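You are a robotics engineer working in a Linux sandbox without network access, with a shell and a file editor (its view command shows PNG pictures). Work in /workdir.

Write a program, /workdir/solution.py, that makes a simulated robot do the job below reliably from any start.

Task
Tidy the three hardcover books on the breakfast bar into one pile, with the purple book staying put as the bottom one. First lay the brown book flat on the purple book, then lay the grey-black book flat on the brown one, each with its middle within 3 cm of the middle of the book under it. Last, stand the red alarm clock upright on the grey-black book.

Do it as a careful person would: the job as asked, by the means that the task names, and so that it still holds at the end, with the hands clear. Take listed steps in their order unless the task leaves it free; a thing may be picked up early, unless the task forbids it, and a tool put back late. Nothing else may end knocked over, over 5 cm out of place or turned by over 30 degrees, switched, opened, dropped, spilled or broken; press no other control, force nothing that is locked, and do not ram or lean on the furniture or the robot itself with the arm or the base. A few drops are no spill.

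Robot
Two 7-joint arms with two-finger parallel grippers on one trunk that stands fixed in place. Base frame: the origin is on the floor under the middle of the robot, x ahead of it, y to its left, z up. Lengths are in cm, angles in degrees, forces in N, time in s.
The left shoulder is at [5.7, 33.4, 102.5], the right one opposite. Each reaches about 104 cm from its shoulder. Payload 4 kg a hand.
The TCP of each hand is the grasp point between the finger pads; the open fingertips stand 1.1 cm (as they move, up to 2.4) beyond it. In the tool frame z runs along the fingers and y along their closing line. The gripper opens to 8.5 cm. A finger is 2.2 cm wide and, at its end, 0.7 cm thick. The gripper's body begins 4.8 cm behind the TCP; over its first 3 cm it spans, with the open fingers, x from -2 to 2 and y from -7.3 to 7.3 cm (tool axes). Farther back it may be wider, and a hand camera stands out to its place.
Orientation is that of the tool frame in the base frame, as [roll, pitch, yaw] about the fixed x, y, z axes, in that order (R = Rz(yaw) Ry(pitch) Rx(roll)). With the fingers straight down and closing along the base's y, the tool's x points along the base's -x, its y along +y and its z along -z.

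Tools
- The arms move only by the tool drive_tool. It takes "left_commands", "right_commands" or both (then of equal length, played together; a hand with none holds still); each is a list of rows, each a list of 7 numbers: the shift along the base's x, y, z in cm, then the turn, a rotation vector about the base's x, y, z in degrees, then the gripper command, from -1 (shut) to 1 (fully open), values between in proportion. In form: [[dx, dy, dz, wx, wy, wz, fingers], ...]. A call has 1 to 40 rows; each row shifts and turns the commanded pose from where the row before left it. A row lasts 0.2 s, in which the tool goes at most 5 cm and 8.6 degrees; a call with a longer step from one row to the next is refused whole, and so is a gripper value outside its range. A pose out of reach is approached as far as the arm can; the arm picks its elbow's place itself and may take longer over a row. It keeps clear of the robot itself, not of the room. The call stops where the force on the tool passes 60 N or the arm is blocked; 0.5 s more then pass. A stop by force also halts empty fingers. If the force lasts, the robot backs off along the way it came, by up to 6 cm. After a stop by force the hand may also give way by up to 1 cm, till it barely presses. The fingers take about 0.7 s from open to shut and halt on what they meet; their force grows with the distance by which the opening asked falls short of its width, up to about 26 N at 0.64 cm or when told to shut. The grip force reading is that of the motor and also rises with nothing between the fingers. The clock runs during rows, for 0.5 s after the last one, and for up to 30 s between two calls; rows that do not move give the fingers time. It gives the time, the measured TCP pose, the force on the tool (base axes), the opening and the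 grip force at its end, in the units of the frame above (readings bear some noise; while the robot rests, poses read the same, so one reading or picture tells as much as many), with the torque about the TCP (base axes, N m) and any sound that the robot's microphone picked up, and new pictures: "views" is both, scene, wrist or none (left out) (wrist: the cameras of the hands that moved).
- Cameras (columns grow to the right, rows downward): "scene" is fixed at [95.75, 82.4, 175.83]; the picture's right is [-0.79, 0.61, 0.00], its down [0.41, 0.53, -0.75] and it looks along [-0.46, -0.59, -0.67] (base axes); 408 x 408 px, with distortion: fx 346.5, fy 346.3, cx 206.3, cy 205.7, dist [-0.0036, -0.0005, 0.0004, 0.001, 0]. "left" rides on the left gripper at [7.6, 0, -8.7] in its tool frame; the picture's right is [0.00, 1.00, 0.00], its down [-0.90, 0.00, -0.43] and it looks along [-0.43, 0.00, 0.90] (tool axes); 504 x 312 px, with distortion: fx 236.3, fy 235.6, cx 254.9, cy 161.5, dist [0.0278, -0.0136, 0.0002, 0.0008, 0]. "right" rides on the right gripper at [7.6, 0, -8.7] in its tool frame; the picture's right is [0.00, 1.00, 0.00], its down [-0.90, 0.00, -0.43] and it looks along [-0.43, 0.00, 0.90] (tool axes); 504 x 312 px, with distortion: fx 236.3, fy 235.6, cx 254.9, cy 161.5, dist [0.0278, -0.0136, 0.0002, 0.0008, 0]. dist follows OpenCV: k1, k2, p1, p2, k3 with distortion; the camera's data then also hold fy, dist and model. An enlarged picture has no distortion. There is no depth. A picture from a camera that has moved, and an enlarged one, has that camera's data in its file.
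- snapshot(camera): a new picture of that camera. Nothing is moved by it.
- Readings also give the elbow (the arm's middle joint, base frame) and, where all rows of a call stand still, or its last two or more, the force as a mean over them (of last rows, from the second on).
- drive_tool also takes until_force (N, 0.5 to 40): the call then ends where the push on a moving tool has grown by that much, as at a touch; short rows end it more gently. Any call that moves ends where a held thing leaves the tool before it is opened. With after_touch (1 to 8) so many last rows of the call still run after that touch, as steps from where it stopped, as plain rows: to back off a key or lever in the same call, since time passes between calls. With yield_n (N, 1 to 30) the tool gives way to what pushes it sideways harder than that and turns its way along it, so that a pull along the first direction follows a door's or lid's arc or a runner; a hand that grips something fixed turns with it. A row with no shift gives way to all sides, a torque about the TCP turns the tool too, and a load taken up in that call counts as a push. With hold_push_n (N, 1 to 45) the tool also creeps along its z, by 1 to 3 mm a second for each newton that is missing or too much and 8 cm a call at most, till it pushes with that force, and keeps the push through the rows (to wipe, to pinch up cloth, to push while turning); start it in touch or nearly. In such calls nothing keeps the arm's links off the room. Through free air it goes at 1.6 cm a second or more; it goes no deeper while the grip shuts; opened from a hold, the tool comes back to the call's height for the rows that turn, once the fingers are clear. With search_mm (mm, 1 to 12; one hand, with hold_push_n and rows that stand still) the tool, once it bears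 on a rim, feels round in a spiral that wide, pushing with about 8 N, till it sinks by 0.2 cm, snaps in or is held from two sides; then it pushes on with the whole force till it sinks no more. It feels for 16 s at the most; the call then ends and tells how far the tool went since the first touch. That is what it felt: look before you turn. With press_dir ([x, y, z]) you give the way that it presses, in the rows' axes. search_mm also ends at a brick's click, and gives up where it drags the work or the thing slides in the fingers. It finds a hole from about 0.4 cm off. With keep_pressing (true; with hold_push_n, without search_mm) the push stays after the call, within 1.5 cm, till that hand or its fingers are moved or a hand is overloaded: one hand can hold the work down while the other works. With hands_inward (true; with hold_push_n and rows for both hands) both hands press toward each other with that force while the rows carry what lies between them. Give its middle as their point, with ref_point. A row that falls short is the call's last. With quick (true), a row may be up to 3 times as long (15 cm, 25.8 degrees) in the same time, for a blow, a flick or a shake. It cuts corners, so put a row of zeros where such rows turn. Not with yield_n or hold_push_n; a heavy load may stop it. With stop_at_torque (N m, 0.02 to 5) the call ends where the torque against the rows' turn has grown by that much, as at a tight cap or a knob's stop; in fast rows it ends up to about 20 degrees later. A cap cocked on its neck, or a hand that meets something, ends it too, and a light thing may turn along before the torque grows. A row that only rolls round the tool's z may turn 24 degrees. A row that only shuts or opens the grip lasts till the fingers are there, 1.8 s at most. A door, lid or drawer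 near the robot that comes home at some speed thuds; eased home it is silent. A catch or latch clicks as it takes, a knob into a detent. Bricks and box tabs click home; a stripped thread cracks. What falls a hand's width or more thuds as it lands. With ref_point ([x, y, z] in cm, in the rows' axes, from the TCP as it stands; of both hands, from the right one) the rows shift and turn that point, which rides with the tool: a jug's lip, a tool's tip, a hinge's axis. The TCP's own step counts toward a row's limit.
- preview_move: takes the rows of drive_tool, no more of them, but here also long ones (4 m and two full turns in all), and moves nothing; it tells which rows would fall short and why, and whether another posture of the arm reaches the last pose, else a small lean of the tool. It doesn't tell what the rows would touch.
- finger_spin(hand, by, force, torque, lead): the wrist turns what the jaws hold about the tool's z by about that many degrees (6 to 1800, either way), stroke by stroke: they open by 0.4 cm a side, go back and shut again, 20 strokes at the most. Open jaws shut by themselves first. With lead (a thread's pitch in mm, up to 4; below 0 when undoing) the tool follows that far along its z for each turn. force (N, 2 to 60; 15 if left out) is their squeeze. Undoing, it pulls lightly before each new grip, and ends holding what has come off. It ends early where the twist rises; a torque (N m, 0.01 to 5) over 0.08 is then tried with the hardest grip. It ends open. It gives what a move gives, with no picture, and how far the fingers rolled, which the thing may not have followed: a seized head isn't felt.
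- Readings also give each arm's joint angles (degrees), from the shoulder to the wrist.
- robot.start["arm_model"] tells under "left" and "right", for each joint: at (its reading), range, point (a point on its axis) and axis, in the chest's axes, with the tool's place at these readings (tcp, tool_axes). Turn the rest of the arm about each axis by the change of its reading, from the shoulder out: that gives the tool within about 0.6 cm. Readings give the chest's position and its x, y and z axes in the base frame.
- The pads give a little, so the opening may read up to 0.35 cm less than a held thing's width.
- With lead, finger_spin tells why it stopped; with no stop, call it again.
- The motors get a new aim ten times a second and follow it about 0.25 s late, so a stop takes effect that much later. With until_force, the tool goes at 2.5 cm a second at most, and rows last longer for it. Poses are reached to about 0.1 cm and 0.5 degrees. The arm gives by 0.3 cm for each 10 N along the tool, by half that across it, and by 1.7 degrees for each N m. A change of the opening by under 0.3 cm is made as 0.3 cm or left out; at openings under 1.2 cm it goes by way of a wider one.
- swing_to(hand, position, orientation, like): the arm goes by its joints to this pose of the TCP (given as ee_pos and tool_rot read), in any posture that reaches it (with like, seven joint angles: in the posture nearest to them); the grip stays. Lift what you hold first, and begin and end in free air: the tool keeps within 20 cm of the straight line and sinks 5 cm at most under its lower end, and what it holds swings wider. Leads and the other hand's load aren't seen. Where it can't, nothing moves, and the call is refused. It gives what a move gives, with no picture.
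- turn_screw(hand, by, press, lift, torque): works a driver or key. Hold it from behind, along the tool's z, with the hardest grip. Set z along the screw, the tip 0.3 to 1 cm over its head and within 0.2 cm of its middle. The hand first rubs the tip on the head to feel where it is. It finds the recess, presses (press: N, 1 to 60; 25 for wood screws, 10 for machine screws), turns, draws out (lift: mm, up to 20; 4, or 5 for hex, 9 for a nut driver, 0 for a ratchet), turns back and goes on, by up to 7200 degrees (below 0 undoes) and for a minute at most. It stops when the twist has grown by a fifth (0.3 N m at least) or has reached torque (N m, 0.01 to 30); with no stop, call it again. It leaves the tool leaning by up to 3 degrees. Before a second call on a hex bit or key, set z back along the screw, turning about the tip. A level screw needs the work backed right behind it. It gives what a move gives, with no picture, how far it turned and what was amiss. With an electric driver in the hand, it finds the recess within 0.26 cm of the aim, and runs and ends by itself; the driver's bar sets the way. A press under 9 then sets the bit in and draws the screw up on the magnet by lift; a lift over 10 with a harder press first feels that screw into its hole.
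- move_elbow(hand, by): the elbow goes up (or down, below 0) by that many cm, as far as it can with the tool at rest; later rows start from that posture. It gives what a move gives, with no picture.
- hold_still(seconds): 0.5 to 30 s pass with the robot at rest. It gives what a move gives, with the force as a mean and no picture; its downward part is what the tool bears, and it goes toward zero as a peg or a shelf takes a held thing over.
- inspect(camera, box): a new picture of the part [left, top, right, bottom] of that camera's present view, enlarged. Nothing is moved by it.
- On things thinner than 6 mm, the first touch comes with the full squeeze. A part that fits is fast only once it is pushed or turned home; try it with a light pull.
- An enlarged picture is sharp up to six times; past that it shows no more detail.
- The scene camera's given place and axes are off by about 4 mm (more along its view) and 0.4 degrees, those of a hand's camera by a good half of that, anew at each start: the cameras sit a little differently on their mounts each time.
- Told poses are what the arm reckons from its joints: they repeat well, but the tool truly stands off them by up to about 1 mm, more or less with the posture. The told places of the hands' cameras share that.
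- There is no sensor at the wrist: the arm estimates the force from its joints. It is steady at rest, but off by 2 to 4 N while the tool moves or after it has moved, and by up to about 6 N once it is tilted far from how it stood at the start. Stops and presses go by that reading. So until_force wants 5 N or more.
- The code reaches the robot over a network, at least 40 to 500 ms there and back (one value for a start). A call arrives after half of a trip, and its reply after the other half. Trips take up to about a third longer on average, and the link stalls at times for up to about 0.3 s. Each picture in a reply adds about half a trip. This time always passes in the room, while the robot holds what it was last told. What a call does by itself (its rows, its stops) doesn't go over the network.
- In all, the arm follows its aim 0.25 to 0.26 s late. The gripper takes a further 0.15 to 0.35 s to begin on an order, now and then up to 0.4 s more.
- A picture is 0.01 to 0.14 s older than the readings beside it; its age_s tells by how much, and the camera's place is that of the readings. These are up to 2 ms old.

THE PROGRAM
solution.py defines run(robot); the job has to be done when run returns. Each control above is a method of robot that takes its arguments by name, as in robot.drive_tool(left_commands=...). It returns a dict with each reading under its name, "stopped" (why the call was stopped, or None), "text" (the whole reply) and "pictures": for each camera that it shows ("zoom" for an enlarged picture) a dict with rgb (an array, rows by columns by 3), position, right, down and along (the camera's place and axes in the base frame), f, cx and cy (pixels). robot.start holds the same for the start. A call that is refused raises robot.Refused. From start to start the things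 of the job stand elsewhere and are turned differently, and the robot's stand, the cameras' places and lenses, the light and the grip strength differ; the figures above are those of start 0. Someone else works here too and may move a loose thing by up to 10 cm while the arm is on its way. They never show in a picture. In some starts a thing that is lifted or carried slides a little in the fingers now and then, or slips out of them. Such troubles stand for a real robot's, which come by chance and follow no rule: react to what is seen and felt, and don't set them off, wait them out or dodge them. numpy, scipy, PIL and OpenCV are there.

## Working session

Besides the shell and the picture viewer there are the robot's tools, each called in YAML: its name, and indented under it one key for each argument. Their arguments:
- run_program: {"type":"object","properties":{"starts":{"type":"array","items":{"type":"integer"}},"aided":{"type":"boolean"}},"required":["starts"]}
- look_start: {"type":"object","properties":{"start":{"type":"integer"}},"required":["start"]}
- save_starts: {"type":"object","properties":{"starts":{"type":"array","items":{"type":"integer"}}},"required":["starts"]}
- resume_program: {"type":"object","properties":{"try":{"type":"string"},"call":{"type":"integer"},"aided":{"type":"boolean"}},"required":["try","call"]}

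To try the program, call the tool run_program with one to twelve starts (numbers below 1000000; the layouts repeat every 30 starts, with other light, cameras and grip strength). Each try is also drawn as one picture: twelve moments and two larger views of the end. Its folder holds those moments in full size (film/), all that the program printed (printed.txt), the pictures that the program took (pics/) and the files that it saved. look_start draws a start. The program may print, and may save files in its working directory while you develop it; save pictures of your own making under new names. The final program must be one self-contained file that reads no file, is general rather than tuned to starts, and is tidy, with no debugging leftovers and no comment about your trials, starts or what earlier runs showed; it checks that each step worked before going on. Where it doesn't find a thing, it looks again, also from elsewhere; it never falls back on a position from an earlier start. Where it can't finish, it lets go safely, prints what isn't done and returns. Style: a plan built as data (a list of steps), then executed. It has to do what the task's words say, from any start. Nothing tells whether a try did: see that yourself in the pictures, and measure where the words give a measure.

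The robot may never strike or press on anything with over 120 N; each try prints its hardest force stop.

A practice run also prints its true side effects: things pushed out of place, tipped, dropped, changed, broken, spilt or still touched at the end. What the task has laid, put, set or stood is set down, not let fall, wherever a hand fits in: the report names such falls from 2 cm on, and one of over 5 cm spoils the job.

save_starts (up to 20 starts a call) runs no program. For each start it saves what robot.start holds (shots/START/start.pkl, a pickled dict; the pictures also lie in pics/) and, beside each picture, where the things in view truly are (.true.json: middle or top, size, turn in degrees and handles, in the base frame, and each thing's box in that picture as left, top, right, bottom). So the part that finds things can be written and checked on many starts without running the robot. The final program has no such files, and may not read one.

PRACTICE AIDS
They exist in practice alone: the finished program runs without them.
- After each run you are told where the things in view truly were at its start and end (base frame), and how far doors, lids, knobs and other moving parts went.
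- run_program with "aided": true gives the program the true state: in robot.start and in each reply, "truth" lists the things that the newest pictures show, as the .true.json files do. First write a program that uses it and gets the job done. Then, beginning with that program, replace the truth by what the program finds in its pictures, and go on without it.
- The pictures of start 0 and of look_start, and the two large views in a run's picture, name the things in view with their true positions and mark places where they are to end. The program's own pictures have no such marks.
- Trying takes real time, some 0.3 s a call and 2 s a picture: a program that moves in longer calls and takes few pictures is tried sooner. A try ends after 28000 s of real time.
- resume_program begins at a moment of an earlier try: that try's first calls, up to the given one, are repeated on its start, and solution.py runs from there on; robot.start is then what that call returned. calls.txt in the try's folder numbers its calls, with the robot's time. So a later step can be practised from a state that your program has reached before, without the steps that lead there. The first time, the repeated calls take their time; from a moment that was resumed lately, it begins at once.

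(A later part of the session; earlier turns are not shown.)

```bash
cd /workdir; cat src/c_motion.py src/d_scene.py
```

```text
# ---------------------------------------------------------------- moving

SIDE = {"left": 1, "right": -1}
OTHER = {"left": "right", "right": "left"}
SHOULDER = {hand: np.array([5.7, 33.4 * side, 102.5]) for hand, side in SIDE.items()}
WRIST_BACK = 31.0                # from the TCP to the wrist's middle
EASY_REACH = (36.0, 64.0)        # from the shoulder to the wrist
LIFTING_REACH = 72.0             # from the shoulder to the hand's middle; farther out a book is too heavy
EASY_POSTURE = [20, 15, 0, 65, 10, 75, -18]      # elbow up, wrist unrolled
EASY_LEEWAY = [35, 30, 25, 45, 45, 45, 45]
FULL_GAP = 8.5
FINGER_HALF = 1.1                # half a finger's width


@dataclass
class Pose:
    """A pose of the TCP."""
    point: np.ndarray
    axes: np.ndarray

    def shifted(self, by):
        return Pose(self.point + by, self.axes)

    def back(self, distance):
        return self.shifted(-distance * self.axes[:, 2])

    def at_height(self, z):
        return self.shifted((z - self.point[2]) * UP)

    def turned(self, angle, pivot):
        """Turned about the plumb line through a point."""
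        spin = level_axes(angle)
        return Pose(pivot + spin @ (self.point - pivot), spin @ self.axes)

    def toward(self, other, share):
        shift, turn = difference(self, other)
        spin = Rotation.from_rotvec(share * turn, degrees=True).as_matrix()
        return Pose(self.point + share * shift, spin @ self.axes)

    @property
    def azimuth(self):
        return np.degrees(np.arctan2(self.axes[1, 2], self.axes[0, 2]))


def pointing(azimuth, dip, roll=0.0):
    """Tool axes with the fingers dipping this far below level; at roll 0 the camera is on top."""
    return Rotation.from_euler("ZYZ", [azimuth, 90 + dip, 180 + roll], degrees=True).as_matrix()


def tip_ahead(gap):
    """How far the fingertips stand beyond the TCP at this opening."""
    return np.interp(gap, [0, 3.4, 5.5, FULL_GAP], [2.4, 2.2, 1.9, 1.1])


def hand_points(pose, gap):
    """Points on the outside of a hand's fingers, their linkage and its camera."""
    rings = [(FINGER_HALF, gap / 2, tip_ahead(gap)), (FINGER_HALF, gap / 2 + 0.7, tip_ahead(gap)),
             (FINGER_HALF, gap / 2 + 1.3, -1.0), (1.5, gap / 2 + 3.0, -3.0), (2.0, 7.3, -6.0), (2.0, 3.5, -6.0)]
    local = [[a * x, b * y, z] for x, y, z in rings for a in (-1, 1) for b in (-1, 1)]
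    local += [[x, y, z] for x in (5.6, 9.6) for y in (-2.3, 2.3) for z in (-7.0, -11.0)]
    return pose.point + np.array(local) @ pose.axes.T


def strain(hand, pose):
    """By how much a pose lies outside the arm's easy reach."""
    span = np.linalg.norm(pose.back(WRIST_BACK).point - SHOULDER[hand])
    return max(0.0, EASY_REACH[0] - span, span - EASY_REACH[1])


def overreach(hand, pose):
    """By how much a hand is too far out to lift a book."""
    return max(0.0, np.linalg.norm((pose.back(WRIST_BACK / 2).point - SHOULDER[hand])[:2]) - LIFTING_REACH)


def refuge(hand, post):
    """A pose back from a post, where an arm has room to swing."""
    return post.shifted([-12, 8 * SIDE[hand], 3])


def difference(start, end):
    """The shift and the rotation vector from one pose to another."""
    return end.point - start.point, Rotation.from_matrix(end.axes @ start.axes.T).as_rotvec(degrees=True)


class Arms:
    """The two arms, driven from pose to pose."""

    def __init__(self, robot):
        self.robot = robot
        self.reading = robot.start
        self.aim = {hand: self.pose(hand) for hand in SIDE}
        self.opening = {hand: FULL_GAP for hand in SIDE}
        self.gains = {}

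    def pose(self, hand):
        axes = Rotation.from_euler("xyz", self.reading[hand + "_tool_rot"], degrees=True).as_matrix()
        return Pose(np.array(self.reading[hand + "_ee_pos"], float), axes)

    def gap(self, hand):
        return self.reading[hand + "_finger_gap"]

    def view(self, hand):
        picture = self.robot.snapshot(camera=hand)["pictures"][hand]
        return View(picture, self.gap(hand), self.gains.setdefault(hand, white_balance(picture)))

    def outlines(self, hand):
        """The corners of boxes round a hand, its wrist and its forearm."""
        pose, cube = self.pose(hand), np.array(list(np.ndindex(2, 2, 2))) * 11.0 - 5.5
        palm, wrist = pose.back(12).point, pose.back(WRIST_BACK).point
        return [np.vstack([hand_points(pose, self.gap(hand)), palm + cube]), np.vstack([palm + cube, wrist + cube]),
                np.vstack([wrist + cube, self.reading[hand + "_elbow"] + cube])]

    def play(self, steps, **options):
        """Play each hand's rows together, in as many calls as they need."""
        count = max(map(len, steps.values()))
        rows = {hand: [[*map(float, step), float(2 * self.opening[hand] / FULL_GAP - 1)]
                       for step in own + [np.zeros(6)] * (count - len(own))] for hand, own in steps.items()}
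        for first in range(0, count, 40):
            self.reading = self.robot.drive_tool(
                **{hand + "_commands": own[first:first + 40] for hand, own in rows.items()}, **options)
            if self.reading["stopped"]:
                return

    def is_at(self, hand, pose):
        shift, turn = map(np.linalg.norm, difference(self.pose(hand), pose))
        return shift < 0.8 and turn < 4 and not self.reading["stopped"]

    def follow(self, paths, step=4.0, **options):
        """Take each hand through its poses; tell whether all arrived without a stop."""
        steps = {}
        for hand, path in paths.items():
            steps[hand] = []
            for start, end in zip([self.aim[hand], *path], path):
                shift, turn = difference(start, end)
                count = int(max(np.linalg.norm(shift) / step, np.linalg.norm(turn) / min(8.0, 3 * step))) + 1
                steps[hand] += [np.r_[shift, turn] / count] * count
        self.play(steps, **options)
        if not self.reading["stopped"] and not all(self.is_at(hand, path[-1]) for hand, path in paths.items()):
            self.play({hand: [np.zeros(6)] * 8 for hand in paths})
        for hand, path in paths.items():
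            self.aim[hand] = path[-1] if self.is_at(hand, path[-1]) else self.pose(hand)
        return all(self.aim[hand] is path[-1] for hand, path in paths.items())

    def move(self, hand, *path, step=4.0):
        """Go from pose to pose; where the arm falls behind with nothing in its way, go on more slowly."""
        for pose in path:
            if self.follow({hand: [pose]}, step):
                continue
            stop, force = self.reading["stopped"], np.linalg.norm(self.reading[hand + "_ft_force"])
            lagged = (not stop or "blocked" in stop) and force < 14
            if not (lagged and self.follow({hand: [pose]}, step / 3)):
                raise Trouble(f"the {hand} hand did not get where it was sent")

    def feel(self, hand, pose, force, step=0.5):
        """Go slowly to a pose or to the first touch; tell whether the way was free."""
        start = self.aim[hand]
        if self.follow({hand: [pose]}, step, until_force=force):
            return True
        if "row's line" in (self.reading["stopped"] or ""):
            way = pose.point - start.point
            self.aim[hand] = start.toward(pose, (self.pose(hand).point - start.point) @ way / (way @ way))
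        return False

    def bear_on(self, hand, pose, force):
        """Go slowly toward a pose, up to a touch that the hand can't get past; tell whether there is one."""
        way = pose.point - self.aim[hand].point
        way /= max(np.linalg.norm(way), 0.1)
        for _ in range(8):
            if self.feel(hand, pose, force, 0.3):
                break
            touch = self.aim[hand]
            self.feel(hand, touch.shifted(0.7 * way), force, 0.3)
            if (self.pose(hand).point - touch.point) @ way < 0.4:
                self.follow({hand: [touch]})
                return True
        return False

    def set_down(self, hand, depth, force):
        """Lower what a hand holds, by `depth` at most; tell whether something bears it."""
        return self.bear_on(hand, self.aim[hand].shifted(-depth * UP), force)

    def open_to(self, hand, gap):
        if gap != self.opening[hand]:
            self.opening[hand] = gap
            self.play({hand: [np.zeros(6)] * 4})

    def swing(self, hand, pose):
        """Go by the joints to a pose in free air, into the posture that leaves every joint room."""
        angles = Rotation.from_matrix(pose.axes).as_euler("xyz", degrees=True)
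        try:
            self.reading = self.robot.swing_to(hand=hand, position=pose.point.tolist(), orientation=angles.tolist(),
                                               like=EASY_POSTURE)
        except self.robot.Refused:
            return False
        self.aim[hand] = self.pose(hand)
        return True

    def unroll(self, hand):
        """Bring the camera to the front by half a roll away from the wrist's limit."""
        model, pose = self.robot.start["arm_model"][hand], self.aim[hand]
        sense = np.sign(np.dot(model["axis"][6], model["tool_axes"][2]) * self.reading[hand + "_joint angles"][6])
        rolls = Rotation.from_euler("z", [[-90 * sense], [-180 * sense]], degrees=True).as_matrix()
        self.follow({hand: [Pose(pose.point, pose.axes @ roll) for roll in rolls]})

    def face_forward(self, hand, post):
        """Turn a hand whose camera is at the back, on its way to a post."""
        if self.aim[hand].axes[0, 0] < -0.5 and not self.swing(hand, refuge(hand, post)):
            self.unroll(hand)

    def is_at_ease(self, hand):
        return bool((np.abs(np.subtract(self.reading[hand + "_joint angles"], EASY_POSTURE)) < EASY_LEEWAY).all())

    def ease(self, hand, post):
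        """Bring an arm into its easy posture, well back from the things on the bar, and the hand to a post."""
        self.follow({hand: [refuge(hand, post)]})
        self.swing(hand, refuge(hand, post))
        self.follow({hand: [post]})

    def take_posts(self, posts):
        """Bring both hands, open, to poses over the bar's front."""
        self.aim = {hand: self.pose(hand) for hand in SIDE}
        self.opening = {hand: FULL_GAP for hand in SIDE}
        self.follow({hand: [post] for hand, post in posts.items()})
        for hand, post in posts.items():
            if self.aim[hand] is not post:
                self.ease(hand, post)


# ---------------------------------------------------------------- keeping track

PILE = ("purple", "brown", "grey-black")
BAR_AREA = (np.array([72.0, 0.0, BAR_TOP]), (26, 52))     # middle and reach of a search of the whole bar
LOOKOUT_HEIGHT = 124.0


def lookout(x, y, dip=60.0):
    """The pose from which a hand's camera looks down on the bar's front at this place."""
    return Pose(np.array([x - 3.0, y, LOOKOUT_HEIGHT]), pointing(0, dip))


def over(point, book, margin=0.0):
    """Whether a point lies above a book's cover."""
    return bool((np.abs((point - book.top) @ book.axes)[:2] < book.size[:2] / 2 - margin).all())


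def track_book(views, guess, reach=(14, 14), turn=30, hidden_by=(), edge=None):
    """The book as these views show it, at a guess or near it, or None."""
    found, held, visible = search_book(views, guess, reach, turn, hidden_by, edge)
    starts = [guess, found] if held > max(0.1, 0.5 * visible) else [guess]
    book, support = max((fit_book(views, start, hidden_by) for start in starts), key=lambda fit: sum(fit[1]))
    return book if support[0] >= 10 and max(support[1:]) >= 6 else None


class Scene:
    """Where the things were last seen."""

    def __init__(self, arms):
        self.arms = arms
        self.books = {}
        self.edge = None
        self.clock = None

    def post(self, hand, aside=20.0):
        """A hand's lookout beside the pile."""
        pile = self.books["purple"].top
        front = pile[0] - self.edge.inside(pile) if self.edge else pile[0] - 5
        return lookout(front, pile[1] + SIDE[hand] * aside)

    def side_post(self, hand):
        """A lookout that leaves the pile to the other hand and leans to keep it in sight."""
        post = self.post(hand, 30.0)
        return Pose(post.point, Rotation.from_euler("x", -20 * SIDE[hand], degrees=True).as_matrix() @ post.axes)

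    def views_from(self, poses):
        self.arms.take_posts(poses)
        return [self.arms.view(hand) for hand in poses]

    def first_look(self):
        """Find the purple book, and from there the bar's edge."""
        middle, reach = BAR_AREA
        guess = Book("purple", middle + BOOK_SIZE["purple"][2] * UP)
        for x, aside in ((57, 22), (50, 28), (66, 18)):
            posts = {hand: lookout(x, SIDE[hand] * aside, 52) for hand in SIDE}
            for hand, post in posts.items():
                self.arms.face_forward(hand, post)
            purple = track_book(self.views_from(posts), guess, reach)
            if purple:
                self.books["purple"] = purple
                break
        else:
            raise Trouble("the purple book is not to be seen")
        for aside, nearer in ((20, 0), (26, 6), (16, -4)):
            views = self.views_from({hand: self.post(hand, aside).shifted([-nearer, 0, 0]) for hand in SIDE})
            self.edge = find_edge(views, purple.top - [12, 0, 0], [purple])
            if self.edge:
                return
        raise Trouble("the bar's edge is not to be seen")

    def level_under(self, name, point):
        """The height of what lies under a point, of the bar and the books that come before this one."""
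        before = PILE[:PILE.index(name)] if name in PILE else PILE
        return max([BAR_TOP] + [self.books[other].top[2] for other in before
                                if other in self.books and over(point, self.books[other])])

    def covers(self, name):
        """The outlines of the things that may hide this book."""
        shapes = [self.books[other].corners(0.3) for other in PILE[PILE.index(name) + 1:] if other in self.books]
        return shapes + ([self.clock.corners()] if self.clock else [])

    def is_covered(self, name):
        return name in self.books and any(over(self.books[other].top, self.books[name])
                                          for other in PILE[PILE.index(name) + 1:] if other in self.books)

    def settled(self, book):
        """A book lowered or raised onto what lies under its middle."""
        return replace(book, top=np.r_[book.top[:2], self.level_under(book.name, book.top) + book.size[2]])

    def update_book(self, views, name, anywhere=False, behind=()):
        """Find a book again, near its last place or else anywhere; tell whether it is accounted for."""
        hidden_by, last = [*self.covers(name), *behind], name in self.books and self.settled(self.books[name])
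        book = last and track_book(views, last, hidden_by=hidden_by, edge=self.edge)
        if self.is_covered(name):
            if not book and anywhere:
                found, held, visible = search_book(views, last, (12, 12), 20, hidden_by)
                _, held_before, visible_before = search_book(views, last, (0, 0), 0, hidden_by)
                book = visible_before - held_before > visible - held + 0.15 and found
            book = book if book and np.linalg.norm(book.top - last.top) > 1.5 else last
        elif anywhere and not book:
            middle, reach = BAR_AREA
            guess = Book(name, middle + BOOK_SIZE[name][2] * UP, self.edge.yaw)
            book = track_book(views, guess, reach, 90, hidden_by, self.edge)
        if book and abs(self.settled(book).top[2] - book.top[2]) > 0.3:
            book = track_book(views, self.settled(book), (7, 7), 10, hidden_by, self.edge)
        if book:
            self.books[name] = book
        return bool(book)

    def update_clock(self, views, reach=14):
        """Find the clock again; tell whether it was seen."""
        searches = [(self.clock.foot, (reach, reach))] if self.clock else []
        for foot, span in searches + [(BAR_AREA[0] + [10, 0, 0], BAR_AREA[1])]:
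            spots = [spot_red(view, foot + CLOCK_MIDDLE * UP, span) for view in views]
            sights = [(view, spot) for view, spot in zip(views, spots) if spot is not None]
            if sights:
                spot = np.mean([spot for _, spot in sights], 0)
                spot[2] = self.level_under("clock", spot)
                clock = fit_clock([view for view, _ in sights], spot)
                if clock.match > 0.35:
                    self.clock = clock
                    return True
        return False

    def survey(self):
        """Take both hands to their lookouts and find everything, from other places too if need be."""
        if self.edge is None:
            self.first_look()
        missing = {"alarm clock", *(name + " book" for name in PILE)}
        for aside, dip in ((20, 60), (30, 45), (17, 70)):
            views = self.views_from({hand: replace(self.post(hand, aside), axes=pointing(0, dip)) for hand in SIDE})
            if "alarm clock" in missing and self.update_clock(views):
                if any(view.frames(self.clock.foot + CLOCK_MIDDLE * UP) for view in views):
                    missing.remove("alarm clock")
            missing -= {name + " book" for name in reversed(PILE) if self.update_book(views, name, anywhere=True)}
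            if not missing:
                return
        raise Trouble("not to be seen: " + ", ".join(sorted(missing)))
```

```bash
cd /workdir; cat src/e_skills.py src/f_plan.py
```

```text
# ---------------------------------------------------------------- handling the books

BAR_CLEARANCE = 0.55             # kept between the lower fingertip and the bar's front
PILE_CLEARANCE = 0.8             # and between it and the spine of the book below
OVERHANG = 4.0                   # of the spine beyond the bar, for a full grip
FULL_DEPTH = 3.4                 # how far the fingers then reach onto the covers
LEAST_DEPTH = 0.7
MOST_STRAIN = 4.5                # of a level hand at the spine
LINKAGE_DROP = 7.3               # how far the lower finger's linkage hangs under a level hand
LINKAGE_BACK = 3.3               # and how far behind the fingertip it begins
HOVER = 2.0                      # between a carried book and the pile
PUSH, DRAW = 1, -1
STROKES = [(FULL_GAP, aside) for aside in (0, -2, 2, -4, 4)] + [(0.0, aside) for aside in (0, -3, 3, -6, 6, -8.5, 8.5)]


def spine_grip(hand, book, edge, skew):
    """The level pose that takes the spine with the lower fingertip clear of the bar, and the grip's depth."""
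    width, _, thickness = book.size
    azimuth = book.yaw + skew
    spine = book.at([-width / 2, 0, -thickness / 2])
    room = -edge.inside(spine) - BAR_CLEARANCE - FINGER_HALF * abs(np.sin(np.radians(azimuth - edge.yaw)))
    depth = min(room, FULL_DEPTH)
    tip = spine + depth / 2 * (heading(book.yaw) + heading(azimuth))
    return Pose(tip, pointing(azimuth, 0, 90 * SIDE[hand])).back(tip_ahead(thickness)), depth


def laying_pose(grip, book, base, edge, turn=0.0):
    """The hand's pose that lays a held book on another, as far on as the lower finger and its linkage allow."""
    centred = grip.turned(base.yaw + turn - book.yaw, book.top).shifted(base.top - book.top)
    centred = centred.at_height(base.top[2] + book.size[2] / 2)
    tip = centred.back(-tip_ahead(book.size[2])).point
    short = ((tip - base.top) @ heading(base.yaw) + base.size[0] / 2 + PILE_CLEARANCE
             + FINGER_HALF * abs(np.sin(np.radians(centred.azimuth - base.yaw))))
    if tip[2] - LINKAGE_DROP < BAR_TOP:
        short = max(short, min(edge.inside(tip) - LINKAGE_BACK, base.size[0] / 2 - 1.3))
    return centred.shifted(-short * heading(base.yaw))


def way_to_pile(book, base, edge):
    """The shift along the bar's edge that brings a book next to the pile without touching it."""
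    along = heading(edge.yaw + 90)
    along *= np.sign((base.top - book.top) @ along)
    return max(0.0, (base.corners() @ along).min() - (book.corners() @ along).max() - 1.5) * along


def lifting_pose(hand, grip, book, base, edge):
    """Where a gripped book is lifted: where it lies or, if it is too heavy there, squared and nearer to the pile."""
    if overreach(hand, grip) and SIDE[hand] * (book.yaw - edge.yaw) > 2:
        grip, book = grip.turned(edge.yaw - book.yaw, book.top).back(0.4), replace(book, yaw=edge.yaw)
    way = way_to_pile(book, base, edge)
    return grip.shifted(way * min(1.0, min(1.4 * overreach(hand, grip), 4.0) / max(np.linalg.norm(way), 0.1)))


def choose_grip(hand, book, base, edge):
    """The effort and the skew to the book of the grip that reaches both the book and the pile most easily."""
    def effort(skew):
        grip, _ = spine_grip(hand, book, edge, skew)
        return (2 * strain(hand, grip) + 2 * overreach(hand, lifting_pose(hand, grip, book, base, edge))
                + strain(hand, laying_pose(grip, book, base, edge)) + 0.2 * abs(skew))

    return min((effort(skew), skew) for skew in range(-30, 31, 5))


def choose_stroke(scene, book, shift):
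    """Hand, opening and poses of the easiest stroke that pushes a book or draws it, clear of the clock."""
    way = shift / np.linalg.norm(shift)
    across = np.cross(UP, way)
    half, breadth = book.size[[0, 1] if abs(way @ heading(book.yaw)) > 0.7 else [1, 0]] / 2
    outline = book.outline() - book.top
    height = max(other.top[2] for other in scene.books.values()) + 6

    def stroke(sense, dip, gap, aside):
        axes = pointing(np.degrees(np.arctan2(sense * way[1], sense * way[0])), dip)
        corner = tip_ahead(gap) * axes[:, 2] + sense * FINGER_HALF * axes[:, 0]
        contact = 1.2 * UP if sense == PUSH else 1.7 * (UP + way / np.tan(np.radians(dip)))
        middle = Pose(book.top + aside * across - contact - corner, axes)
        start = middle.shifted(((outline[np.abs(outline @ across - aside) < gap / 2 + 1.5] @ way).min() - 1.3) * way)
        above = start.at_height(height)
        return above.back(10).shifted([-8 * abs(way[1]), 0, 0]), above, start, middle.shifted(shift - half * way)

    def room(*manner):
        return min(scene.clock.distance(hand_points(pose, manner[2])) for pose in stroke(*manner))

    def cost(choice):
        hand, (sense, dip, gap, aside) = choice
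        poses = stroke(sense, dip, gap, aside)
        stretch = max(strain(hand, pose) for pose in poses)
        own_side = SIDE[hand] * (poses[2].back(WRIST_BACK).point[1] - scene.books["purple"].top[1] / 2)
        return (0.3 * stretch + 3 * max(0.0, stretch - 7) - 0.05 * min(own_side, 30)
                + 0.03 * abs(dip - (50 if sense == PUSH else 70)) + (sense == DRAW)
                + 5 * abs(aside) / breadth + 3 * (gap == 0) + 15 * max(0.0, 1.2 - room(sense, dip, gap, aside)))

    manners = [(sense, dip, gap, aside) for sense in (PUSH, DRAW) if sense * way @ heading(scene.edge.yaw) > -0.5
               for dip in range(40 if sense == PUSH else 55, 71, 5)
               for gap, aside in STROKES if abs(aside) + gap / 2 < breadth - 0.5]
    hand, manner = min(((hand, manner) for hand in SIDE for manner in manners), key=cost)
    if room(*manner) < 0:
        raise Trouble(f"the clock is in the way of the {book.name} book")
    return hand, manner[2], stroke(*manner)


def slide_book(scene, name, shift):
    """Slide a book with the fingertips."""
    arms = scene.arms
    hand, gap, (near, above, start, end) = choose_stroke(scene, scene.books[name], shift)
    arms.move(OTHER[hand], scene.side_post(OTHER[hand]))
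    arms.opening[hand] = gap
    arms.move(hand, near, above)
    if arms.feel(hand, start, 6):
        arms.feel(hand, end, 18)
    clear = arms.aim[hand].shifted(-0.7 * shift / np.linalg.norm(shift))
    arms.move(hand, clear, clear.at_height(above.point[2]))


def holds_book(arms, hand, name):
    return abs(arms.gap(hand) - BOOK_SIZE[name][2]) < 0.5


def take_book(scene, hand, name, skew):
    """Close a level hand on the spine, after drawing the book out far enough for a full grip."""
    arms, thickness = scene.arms, BOOK_SIZE[name][2]
    grip, _ = spine_grip(hand, scene.books[name], scene.edge, skew)
    arms.opening[hand] = thickness + 2.4
    arms.move(hand, grip.back(8))
    for _ in range(7):
        if not scene.update_book([arms.view(OTHER[hand])], name):
            raise Trouble(f"the {name} book is not seen where it lay")
        book = scene.books[name]
        grip, depth = spine_grip(hand, book, scene.edge, skew)
        if depth < LEAST_DEPTH or strain(hand, grip) > MOST_STRAIN:
            raise Trouble(f"the spine of the {name} book is no longer within reach")
        to_go = grip.point - arms.aim[hand].point
        if np.linalg.norm(np.cross(to_go, grip.axes[:, 2])) > 1.5:
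            arms.move(hand, arms.aim[hand].back(3), grip.back(8))
            continue
        if np.linalg.norm(to_go) > 4.5:
            arms.move(hand, grip.back(4))
            continue
        if arms.bear_on(hand, grip, 7):
            arms.move(hand, arms.aim[hand].back(BAR_CLEARANCE))
        arms.open_to(hand, 0)
        if not holds_book(arms, hand, name):
            raise Trouble(f"the fingers missed the {name} book")
        lacking = OVERHANG + scene.edge.inside(book.at([-book.size[0] / 2, 0, 0]))
        if lacking < 0.7 and np.linalg.norm(arms.aim[hand].point - grip.point) < 2.2:
            return
        arms.move(hand, arms.aim[hand].shifted(-lacking * heading(scene.edge.yaw) + 0.15 * UP), step=0.7)
        arms.open_to(hand, thickness + 2.4)
    raise Trouble(f"no full grip on the {name} book")


def carry(scene, hand, name, *path):
    """Move the level hand that holds a book, and the book's reckoned place with it; tell whether the grip holds."""
    arms, book = scene.arms, scene.books[name]
    start, end = arms.aim[hand], path[-1]
    arms.move(hand, *path, step=1.5)
    scene.books[name] = replace(book, top=end.point + end.axes @ start.axes.T @ (book.top - start.point),
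                                yaw=book.yaw + end.azimuth - start.azimuth)
    return holds_book(arms, hand, name)


def aim_book(scene, hand, name, under):
    """See how a book sits in the hand and where the pile is; give the hand's pose over the pile."""
    grip, view = scene.arms.aim[hand], scene.arms.view(OTHER[hand])
    book = scene.books[name] = track_book([view], scene.books[name], (4, 5), 20) or scene.books[name]
    scene.update_book([view], under)
    choices = {turn: laying_pose(grip, book, scene.books[under], scene.edge, turn) for turn in range(-30, 31, 5)}
    return choices[min(choices, key=lambda turn: strain(hand, choices[turn]) + 0.25 * abs(turn))].shifted(HOVER * UP)


def bring_book(scene, hand, name, under):
    """Lift a held book and carry it along the bar's edge, then inward, till it hovers over the other."""
    slipped = Trouble(f"the {name} book has slipped in the fingers")
    length, thickness = BOOK_SIZE[name][1:]
    grip = scene.arms.aim[hand]
    nearer = lifting_pose(hand, grip, scene.books[name], scene.books[under], scene.edge)
    lifted = nearer.at_height(scene.books[under].top[2] + thickness / 2 + HOVER)
    dragged = [grip.shifted(0.8 * UP), nearer.shifted(1.5 * UP)] if overreach(hand, grip) else []
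    if not carry(scene, hand, name, *dragged, lifted):
        raise slipped
    hover, inward = aim_book(scene, hand, name, under), heading(scene.edge.yaw)
    to_go = (hover.point - lifted.point) @ inward
    entry = lifted.shifted(min(to_go + 1.5, 0) * inward)
    abreast = hover.shifted(min(-to_go, 1.5) * inward)
    overlapping = entry.toward(abreast, 1 - (length - 2) / max(np.linalg.norm(abreast.point - entry.point), length - 2))
    if not carry(scene, hand, name, entry, overlapping):
        carry(scene, hand, name, entry, lifted)
        raise slipped
    path = [abreast, hover]
    for _ in range(4):
        if not carry(scene, hand, name, *path):
            raise slipped
        path = [aim_book(scene, hand, name, under)]
        if np.linalg.norm(path[0].point - scene.arms.aim[hand].point) < 0.8:
            return
    raise Trouble(f"the {name} book does not come to rest over the {under} book")


def lay_book(scene, name, under):
    """Carry a book by its spine onto another, or first slide it to where a hand can take it."""
    arms, book, base, edge = scene.arms, scene.books[name], scene.books[under], scene.edge
    hand = "right" if book.top[1] > base.top[1] else "left"      # the nearer arm has no room for a level hand
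    effort, skew = choose_grip(hand, book, base, edge)
    grip, depth = spine_grip(hand, book, edge, skew)
    way = way_to_pile(book, base, edge)
    apart = np.linalg.norm(way) > 4
    askew = abs(book.yaw - edge.yaw) > 20 or strain(hand, grip) > MOST_STRAIN - 0.5 and not apart
    if depth < LEAST_DEPTH + 0.1 or askew:
        lacking = OVERHANG - 1.0 + edge.inside(book.top) - book.size[0] / 2
        return slide_book(scene, name, -np.copysign(max(abs(lacking), 0.5), lacking) * heading(edge.yaw))
    if effort > 6.0 and apart:
        return slide_book(scene, name, way * (1 - 1.0 / np.linalg.norm(way)))

    arms.move(OTHER[hand], scene.post(OTHER[hand], 0.6 * SIDE[hand] * (base.top - book.top)[1]))
    take_book(scene, hand, name, skew)
    bring_book(scene, hand, name, under)
    if not arms.set_down(hand, HOVER + 0.7, 8):
        raise Trouble(f"nothing bears the {name} book")
    arms.open_to(hand, book.size[2] + 2.0)
    arms.move(hand, arms.aim[hand].back(6), step=2.0)


def book_offset(scene, name, under):
    """From a book's middle to that of the book under it, level."""
    return (scene.books[under].top - scene.books[name].top) * [1, 1, 0]


def book_is_on(scene, name, under):
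    return over(scene.books[name].top, scene.books[under])


def book_is_centred(scene, name, under):
    """A book that is still free is centred closely; one that bears a load is left if it is well within the 3 cm."""
    loaded = scene.is_covered(name) or over(scene.clock.foot, scene.books[name])
    return np.linalg.norm(book_offset(scene, name, under)) < (2.4 if loaded else 1.4)


def centre_book(scene, name, under):
    """Slide a book over the one under it, along whichever side it is farther off; one that overhangs it goes first."""
    if scene.is_covered(name) and not book_is_centred(scene, PILE[-1], name):
        name, under = PILE[-1], name
    offset, yaw = book_offset(scene, name, under), scene.books[under].yaw
    way = max((heading(yaw), heading(yaw + 90)), key=lambda way: abs(offset @ way))
    slide_book(scene, name, (offset @ way) * way)


# ---------------------------------------------------------------- handling the clock

HOOK_DIP = 18.0
HOOK_GAP = 1.8
HOOK_DEPTH = 1.7                 # how far the lower finger reaches through the handle


def hook_pose(hand, handle, azimuth):
    """The pose with the lower finger through the clock's handle and the upper one over it."""
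    axes = pointing(azimuth, HOOK_DIP, 90 * SIDE[hand])
    return Pose(handle + 0.1 * UP, axes).back(tip_ahead(HOOK_GAP) - HOOK_DEPTH)


def pinch_pose(handle, azimuth, dip):
    """The pose with a fingertip on either side of the handle's middle, from where the clock hangs plumb."""
    return Pose(handle - 0.4 * UP, pointing(azimuth, dip)).back(1.7)


def outward_turn(hand, azimuth):
    """By how much a hand points to its own side, which brings its wrist toward the other arm."""
    return max(0.0, SIDE[hand] * azimuth - 20)


def hook_choices(clock):
    """Cost, hand and azimuth of each way to put a finger squarely enough through the handle."""
    return [(strain(hand, hook_pose(hand, clock.handle + 5 * UP, azimuth)) + 0.08 * abs(askew)
             + 0.01 * abs(azimuth) + 0.1 * outward_turn(hand, azimuth), hand, azimuth)
            for hand in SIDE for side in (-90, 90) for askew in range(-20, 21, 5)
            for azimuth in [wrap(clock.yaw + side + askew)] if abs(azimuth) < 110]


def see_clock_still(scene, views):
    """Find the clock more exactly with the newest view added; that view has to show it where it stood."""
    before = scene.clock
    if not scene.update_clock(views[-1:]) or np.linalg.norm(scene.clock.foot - before.foot) > 1.5:
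        raise Trouble("the clock is not seen where it stood")
    if len(views) > 1:
        scene.update_clock(views)


def take_handle(arms, hand, pose):
    arms.move(hand, pose, step=1.0)
    arms.open_to(hand, 0)
    if not holds_handle(arms, hand):
        raise Trouble("the fingers missed the clock's handle")


def holds_handle(arms, hand):
    return 0.12 < arms.gap(hand) < 0.9


def choose_turn(scene):
    """Hand, dip, first and last azimuth and draw toward the robot of the turn that best leads to a hook."""
    clock, inward = scene.clock, heading(scene.edge.yaw)
    books = np.vstack([book.outline() for book in scene.books.values()])
    draws = [draw for draw in range(7) if draw == 0
             or np.linalg.norm((books - clock.foot + draw * inward)[:, :2], axis=1).min() > CLOCK_HALF[0] + 2]
    azimuths = range(-70, 71, 10)
    hooking = {(end, draw): min(hook_choices(Clock(clock.foot - draw * inward, end)))[0]
               for end in azimuths for draw in draws}

    def best_turn(hand, dip):
        def effort(azimuth, draw=0):
            pose = pinch_pose(clock.handle - draw * inward, azimuth, dip)
            return strain(hand, pose) + 0.1 * outward_turn(hand, azimuth)

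        starts = {start: effort(start) + 0.04 * askew for start in azimuths
                  for askew in [abs(wrap(start - clock.yaw, 180))] if askew < 50}
        ends = {(end, draw): effort(end, draw) + 2 * hook + 0.3 * draw for (end, draw), hook in hooking.items()}
        return min((starts[start] + ends[end, draw] + 0.01 * abs(end - start) + 0.03 * abs(dip - 50),
                    hand, dip, start, end, draw) for start in starts for end, draw in ends)

    return min(best_turn(hand, dip) for hand in SIDE for dip in (20, 30, 40, 50))[1:]


def turn_clock(scene, _under):
    """Pinch the handle and turn the clock, nearer if it stands far out, so that a finger can go through the handle."""
    arms = scene.arms
    if not scene.clock.upright:
        raise Trouble("the clock has fallen over")
    hand, dip, start, end, draw = choose_turn(scene)
    arms.move(OTHER[hand], scene.side_post(OTHER[hand]))
    for standoff in (13, 5):
        arms.move(hand, pinch_pose(scene.clock.handle, start, dip).back(standoff))
        see_clock_still(scene, [arms.view(hand)])
    taken = pinch_pose(scene.clock.handle, start, dip)
    turned = pinch_pose(scene.clock.handle - draw * heading(scene.edge.yaw), end, dip)
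    take_handle(arms, hand, taken)
    turn = [taken.toward(turned, share).shifted(0.8 * UP) for share in np.linspace(0, 1, 8)]
    if not arms.follow({hand: turn + [turned]}, 2.0):
        raise Trouble("the clock was not turned all the way")
    arms.open_to(hand, FULL_GAP)
    arms.move(hand, turned.back(7), step=2.0)


def hook_clock(scene, hand, azimuth):
    """Come up to the clock, looking again on the way, put a finger through its handle and shut the hand."""
    arms = scene.arms
    arms.move(hand, pinch_pose(scene.clock.handle, azimuth, 40).back(13))
    views = [arms.view(hand)]
    see_clock_still(scene, views)
    _, _, azimuth = min(choice for choice in hook_choices(scene.clock) if choice[1] == hand)
    arms.opening[hand] = HOOK_GAP
    for standoff in (12, 4):
        arms.move(hand, hook_pose(hand, scene.clock.handle, azimuth).back(standoff))
        views.append(arms.view(hand))
        see_clock_still(scene, views)
    hook = hook_pose(hand, scene.clock.handle, azimuth)
    arms.move(hand, hook.back(3.5))
    take_handle(arms, hand, hook)


def unhook_clock(scene, hand):
    """Open the hand and draw it out of the handle; if the clock comes along, put it back and try a flatter way."""
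    arms, rest, stood = scene.arms, scene.arms.aim[hand], scene.clock
    arms.open_to(hand, HOOK_GAP)
    for flatter in (0.3, 1.6, 2.2):
        arms.move(hand, rest.back(4.5).shifted(-flatter * UP), step=0.7)
        if scene.update_clock([arms.view(hand)]) and np.linalg.norm(scene.clock.foot - stood.foot) < 2.2:
            return
        scene.clock = stood
        arms.move(hand, rest, step=0.7)
    raise Trouble("the clock does not come off the finger")


def stand_clock(scene, under):
    """Carry the clock onto the top book with a finger through its handle."""
    arms = scene.arms
    _, hand, azimuth = min(hook_choices(scene.clock))
    arms.move(OTHER[hand], scene.side_post(OTHER[hand]))
    hook_clock(scene, hand, azimuth)

    hook, goal = arms.aim[hand], scene.books[under].top
    turned = min(range(-70, 71, 5), key=lambda end: strain(hand, hook_pose(hand, goal + CLOCK_HANDLE * UP, end))
                 + 0.1 * outward_turn(hand, end) + 0.02 * abs(end - hook.azimuth))
    stood = Clock(goal, scene.clock.yaw + turned - hook.azimuth)
    rocking = CLOCK_HANDLE * stood.lean - 0.15 * UP       # it hangs plumb, and takes up its lean once it bears
    above = hook_pose(hand, stood.handle - rocking + 1.3 * UP, turned)
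    lifted = hook.at_height(above.point[2])
    arms.move(hand, lifted, above, step=1.5)
    if not holds_handle(arms, hand):
        raise Trouble("the clock has slipped from the fingers")
    taken, scene.clock = scene.clock, stood
    scene.update_book([arms.view(OTHER[hand])], under, behind=arms.outlines(hand))
    if np.linalg.norm(scene.books[under].top - goal) > 2.0 or not arms.set_down(hand, 2.4, 5):
        scene.clock = taken
        arms.move(hand, above, lifted, step=1.5)
        raise Trouble(f"the {under} book is not under the clock")
    arms.move(hand, arms.aim[hand].shifted(rocking), step=0.4)
    unhook_clock(scene, hand)


def clock_is_on(scene, under):
    return scene.clock.upright and over(scene.clock.foot, scene.books[under], 3.0)


def clock_is_ready(scene, under):
    return clock_is_on(scene, under) or scene.clock.upright and min(hook_choices(scene.clock))[0] < 3.0


def make_ready(scene):
    """Bring both arms into their easy posture."""
    for hand in SIDE:
        if not scene.arms.is_at_ease(hand):
            scene.arms.ease(hand, scene.post(hand))


def stand_back(scene):
    """Set down whatever is held, let go, and draw both hands back to where they are free."""
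    arms = scene.arms
    for hand in SIDE:
        if arms.opening[hand] == 0 and arms.gap(hand) > 0.12:
            arms.set_down(hand, 12, 7)
            arms.open_to(hand, arms.gap(hand) + 1.5)
        pose = arms.aim[hand]
        if abs(pose.axes[2, 2]) < 0.2:
            if arms.follow({hand: [pose.back(max(scene.edge.inside(pose.point) + 10.5, 0))]}, 2.0):
                arms.follow({hand: [scene.post(hand)]})
        elif pose.point[2] < LOOKOUT_HEIGHT - 1:
            arms.follow({hand: [pose.back(8), pose.back(8).shifted(5 * UP)]}, 2.0)


# ---------------------------------------------------------------- the plan

@dataclass
class Step:
    """What a step is called, the skill that does it, the check that it holds, and the books that both are given."""
    words: str
    do: Callable
    is_done: Callable
    things: tuple


PLAN = [
    Step("lay the brown book on the purple book", lay_book, book_is_on, ("brown", "purple")),
    Step("centre the brown book on the purple book", centre_book, book_is_centred, ("brown", "purple")),
    Step("lay the grey-black book on the brown book", lay_book, book_is_on, ("grey-black", "brown")),
    Step("centre the grey-black book on the brown book", centre_book, book_is_centred, ("grey-black", "brown")),
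    Step("turn the alarm clock's handle toward a hand", turn_clock, clock_is_ready, ("grey-black",)),
    Step("stand the alarm clock on the grey-black book", stand_clock, clock_is_on, ("grey-black",)),
]
MOST_ROUNDS = 22
MOST_TROUBLES = 4                # in a row


def run(robot):
    """Look, do the first step of the plan that does not hold yet, and look again, until all of them hold."""
    scene = Scene(Arms(robot))
    left_to_do, troubles = PLAN, 0
    for rounds_left in range(MOST_ROUNDS, -1, -1):
        try:
            scene.survey()
            left_to_do = [step for step in PLAN if not step.is_done(scene, *step.things)]
            if not left_to_do or not rounds_left or troubles >= MOST_TROUBLES:
                break
            print("Next:", left_to_do[0].words)
            make_ready(scene)
            left_to_do[0].do(scene, *left_to_do[0].things)
            troubles = 0
        except (Trouble, robot.Refused) as trouble:
            print("Trouble:", trouble)
            troubles += 1
        stand_back(scene)
        if troubles > MOST_TROUBLES:
            break
    for step in left_to_do:
        print("Not done:", step.words)
    if not left_to_do:
        print("Done: the books are piled and the clock stands on them.")
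```

```bash
cd /workdir; ls runs | tail -30; cat dev/lg.sh; cat dev/z_log.py; sh dev/lg.sh 042_58 70 100 260
```

```text
037_start127
037_start130
037_start132
037_start135
037_start136
038_start20
038_start21
038_start22
038_start23
038_start24
038_start25
038_start26
038_start27
038_start28
038_start29
039_start26
040_start26
041_start26
042_start139
042_start152
042_start156
042_start158
042_start165
042_start166
042_start26
042_start53
042_start54
042_start56
042_start58
042_start86
#!/bin/sh
# lg.sh RUN FROM TO
awk -v a=$2 -v b=$3 '/^[0-9]+ /{n=$1} n>=a && n<=b' /workdir/runs/$1/log.txt | sed -e 's/_run_module_as_main>//; s/_run_code>//; s/\[._run_code., /[/' | cut -c1-${4:-230}


# ======== DEV ONLY
import pickle as _pk, time as _time, traceback as _tb
np.set_printoptions(precision=2,suppress=True,linewidth=220)
_LOG=open('log.txt','w')
def _log(*a): print(*a,file=_LOG,flush=True)
_NM={220:'brown',228:'purple',200:'grey-black'}
_TR={}
def _truth(r):
    o={}
    for t in r.get('truth') or []:
        if t['name']=='book':o[_NM[round(max(t['size'])*10)]]=t
        if t['name']=='alarm clock':o['clock']=t
    return o
class _Proxy:
    def __init__(s,robot): s._r=robot; s.start=robot.start; s.Refused=robot.Refused; s.n=0; s.pics=[]; s.last=robot.start
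    def __getattr__(s,k):
        f=getattr(s._r,k)
        def call(**a):
            s.n+=1
            fr=[x.name for x in _tb.extract_stack()[:-1] if x.name not in('play','follow','run','_run','<module>','<listcomp>','call','_run_code','_run_module_as_main')][-3:]
            try: r=f(**a)
            except Exception as e: _log(s.n,k,'REFUSED',e); raise
            if k=='snapshot':
                T=_truth(r); ch=''
                for n,t in T.items():
                    if n not in _TR or np.linalg.norm(np.subtract(t['centre'],_TR[n]['centre']))>0.15 or t.get('tilt')!=_TR[n].get('tilt'):
                        ch+=f" {n}={t['centre']} yaw{t.get('yaw')} tilt{t.get('tilt')} z{t['foot_top_z']}"
                    _TR[n]=t
                _log(f"{s.n} snap {a['camera']} {fr}",'TRUTH'+ch if ch else '')
                s.pics.append((s.n,a['camera'],r['pictures'][a['camera']],r.get('truth'),{q:s.last[q] for q in s.last if q.startswith(('left_','right_'))}))
            else:
                if 'time' in r: s.last=r
                for h in SIDE:
                    if h+'_commands' in a or a.get('hand')==h:
                        _log(f"{s.n} t={r['time']} {'>'.join(fr)} {h} n={len(a.get(h+'_commands',[]))} p={r[h+'_ee_pos']} r={r[h+'_tool_rot']} F={r[h+'_ft_force']} gap={r[h+'_finger_gap']} q={[round(x) for x in r[h+'_joint angles']]}",'STOP '+str(r['stopped']).split(':',1)[-1][:45] if r['stopped'] else '')
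                for l in r['text'].split('\n'):
                    if l.strip() and not l.startswith(('left_','right_','chest','time','stops so far','stopped in row')) and 'joints allow' not in l: _log('      >>',l[:250])
            return r
        return call
_ub=Scene.update_book
def _ub2(s,views,name,**k):
    ok=_ub(s,views,name,**k); b=s.books.get(name); t=_TR.get(name)
    _log('      book',name,ok,b and b.top,b and np.round(b.yaw,1),'err',b and t and b.at([0,0,-b.size[2]/2])-t['centre']); return ok
Scene.update_book=_ub2
_uc=Scene.update_clock
def _uc2(s,*a,**k):
    ok=_uc(s,*a,**k); b=s.clock; t=_TR.get('clock')
    _log('      clock',ok,b and b.foot,b and np.round([b.yaw,b.match,b.upright],2),'err',b and t and (b.foot+7.7*UP-t['centre'],round(wrap(b.yaw-t['yaw'])))); return ok
Scene.update_clock=_uc2
_run=run; _print=print
def print(*a,**k):
    if 'file' in k: return _print(*a,**k)
    _print('##',*a,file=_LOG,flush=True)
    if not str(a[0]).startswith('Next'): _print(*a)
def run(robot):
    p=_Proxy(robot)
    try: _run(p)
    except Exception: _log(_tb.format_exc()); _print(_tb.format_exc()[-600:])
    _pk.dump(p.pics,open('pics.pkl','wb'))awk: fatal: cannot open file `/workdir/runs/042_58/log.txt' for reading: No such file or directory
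```

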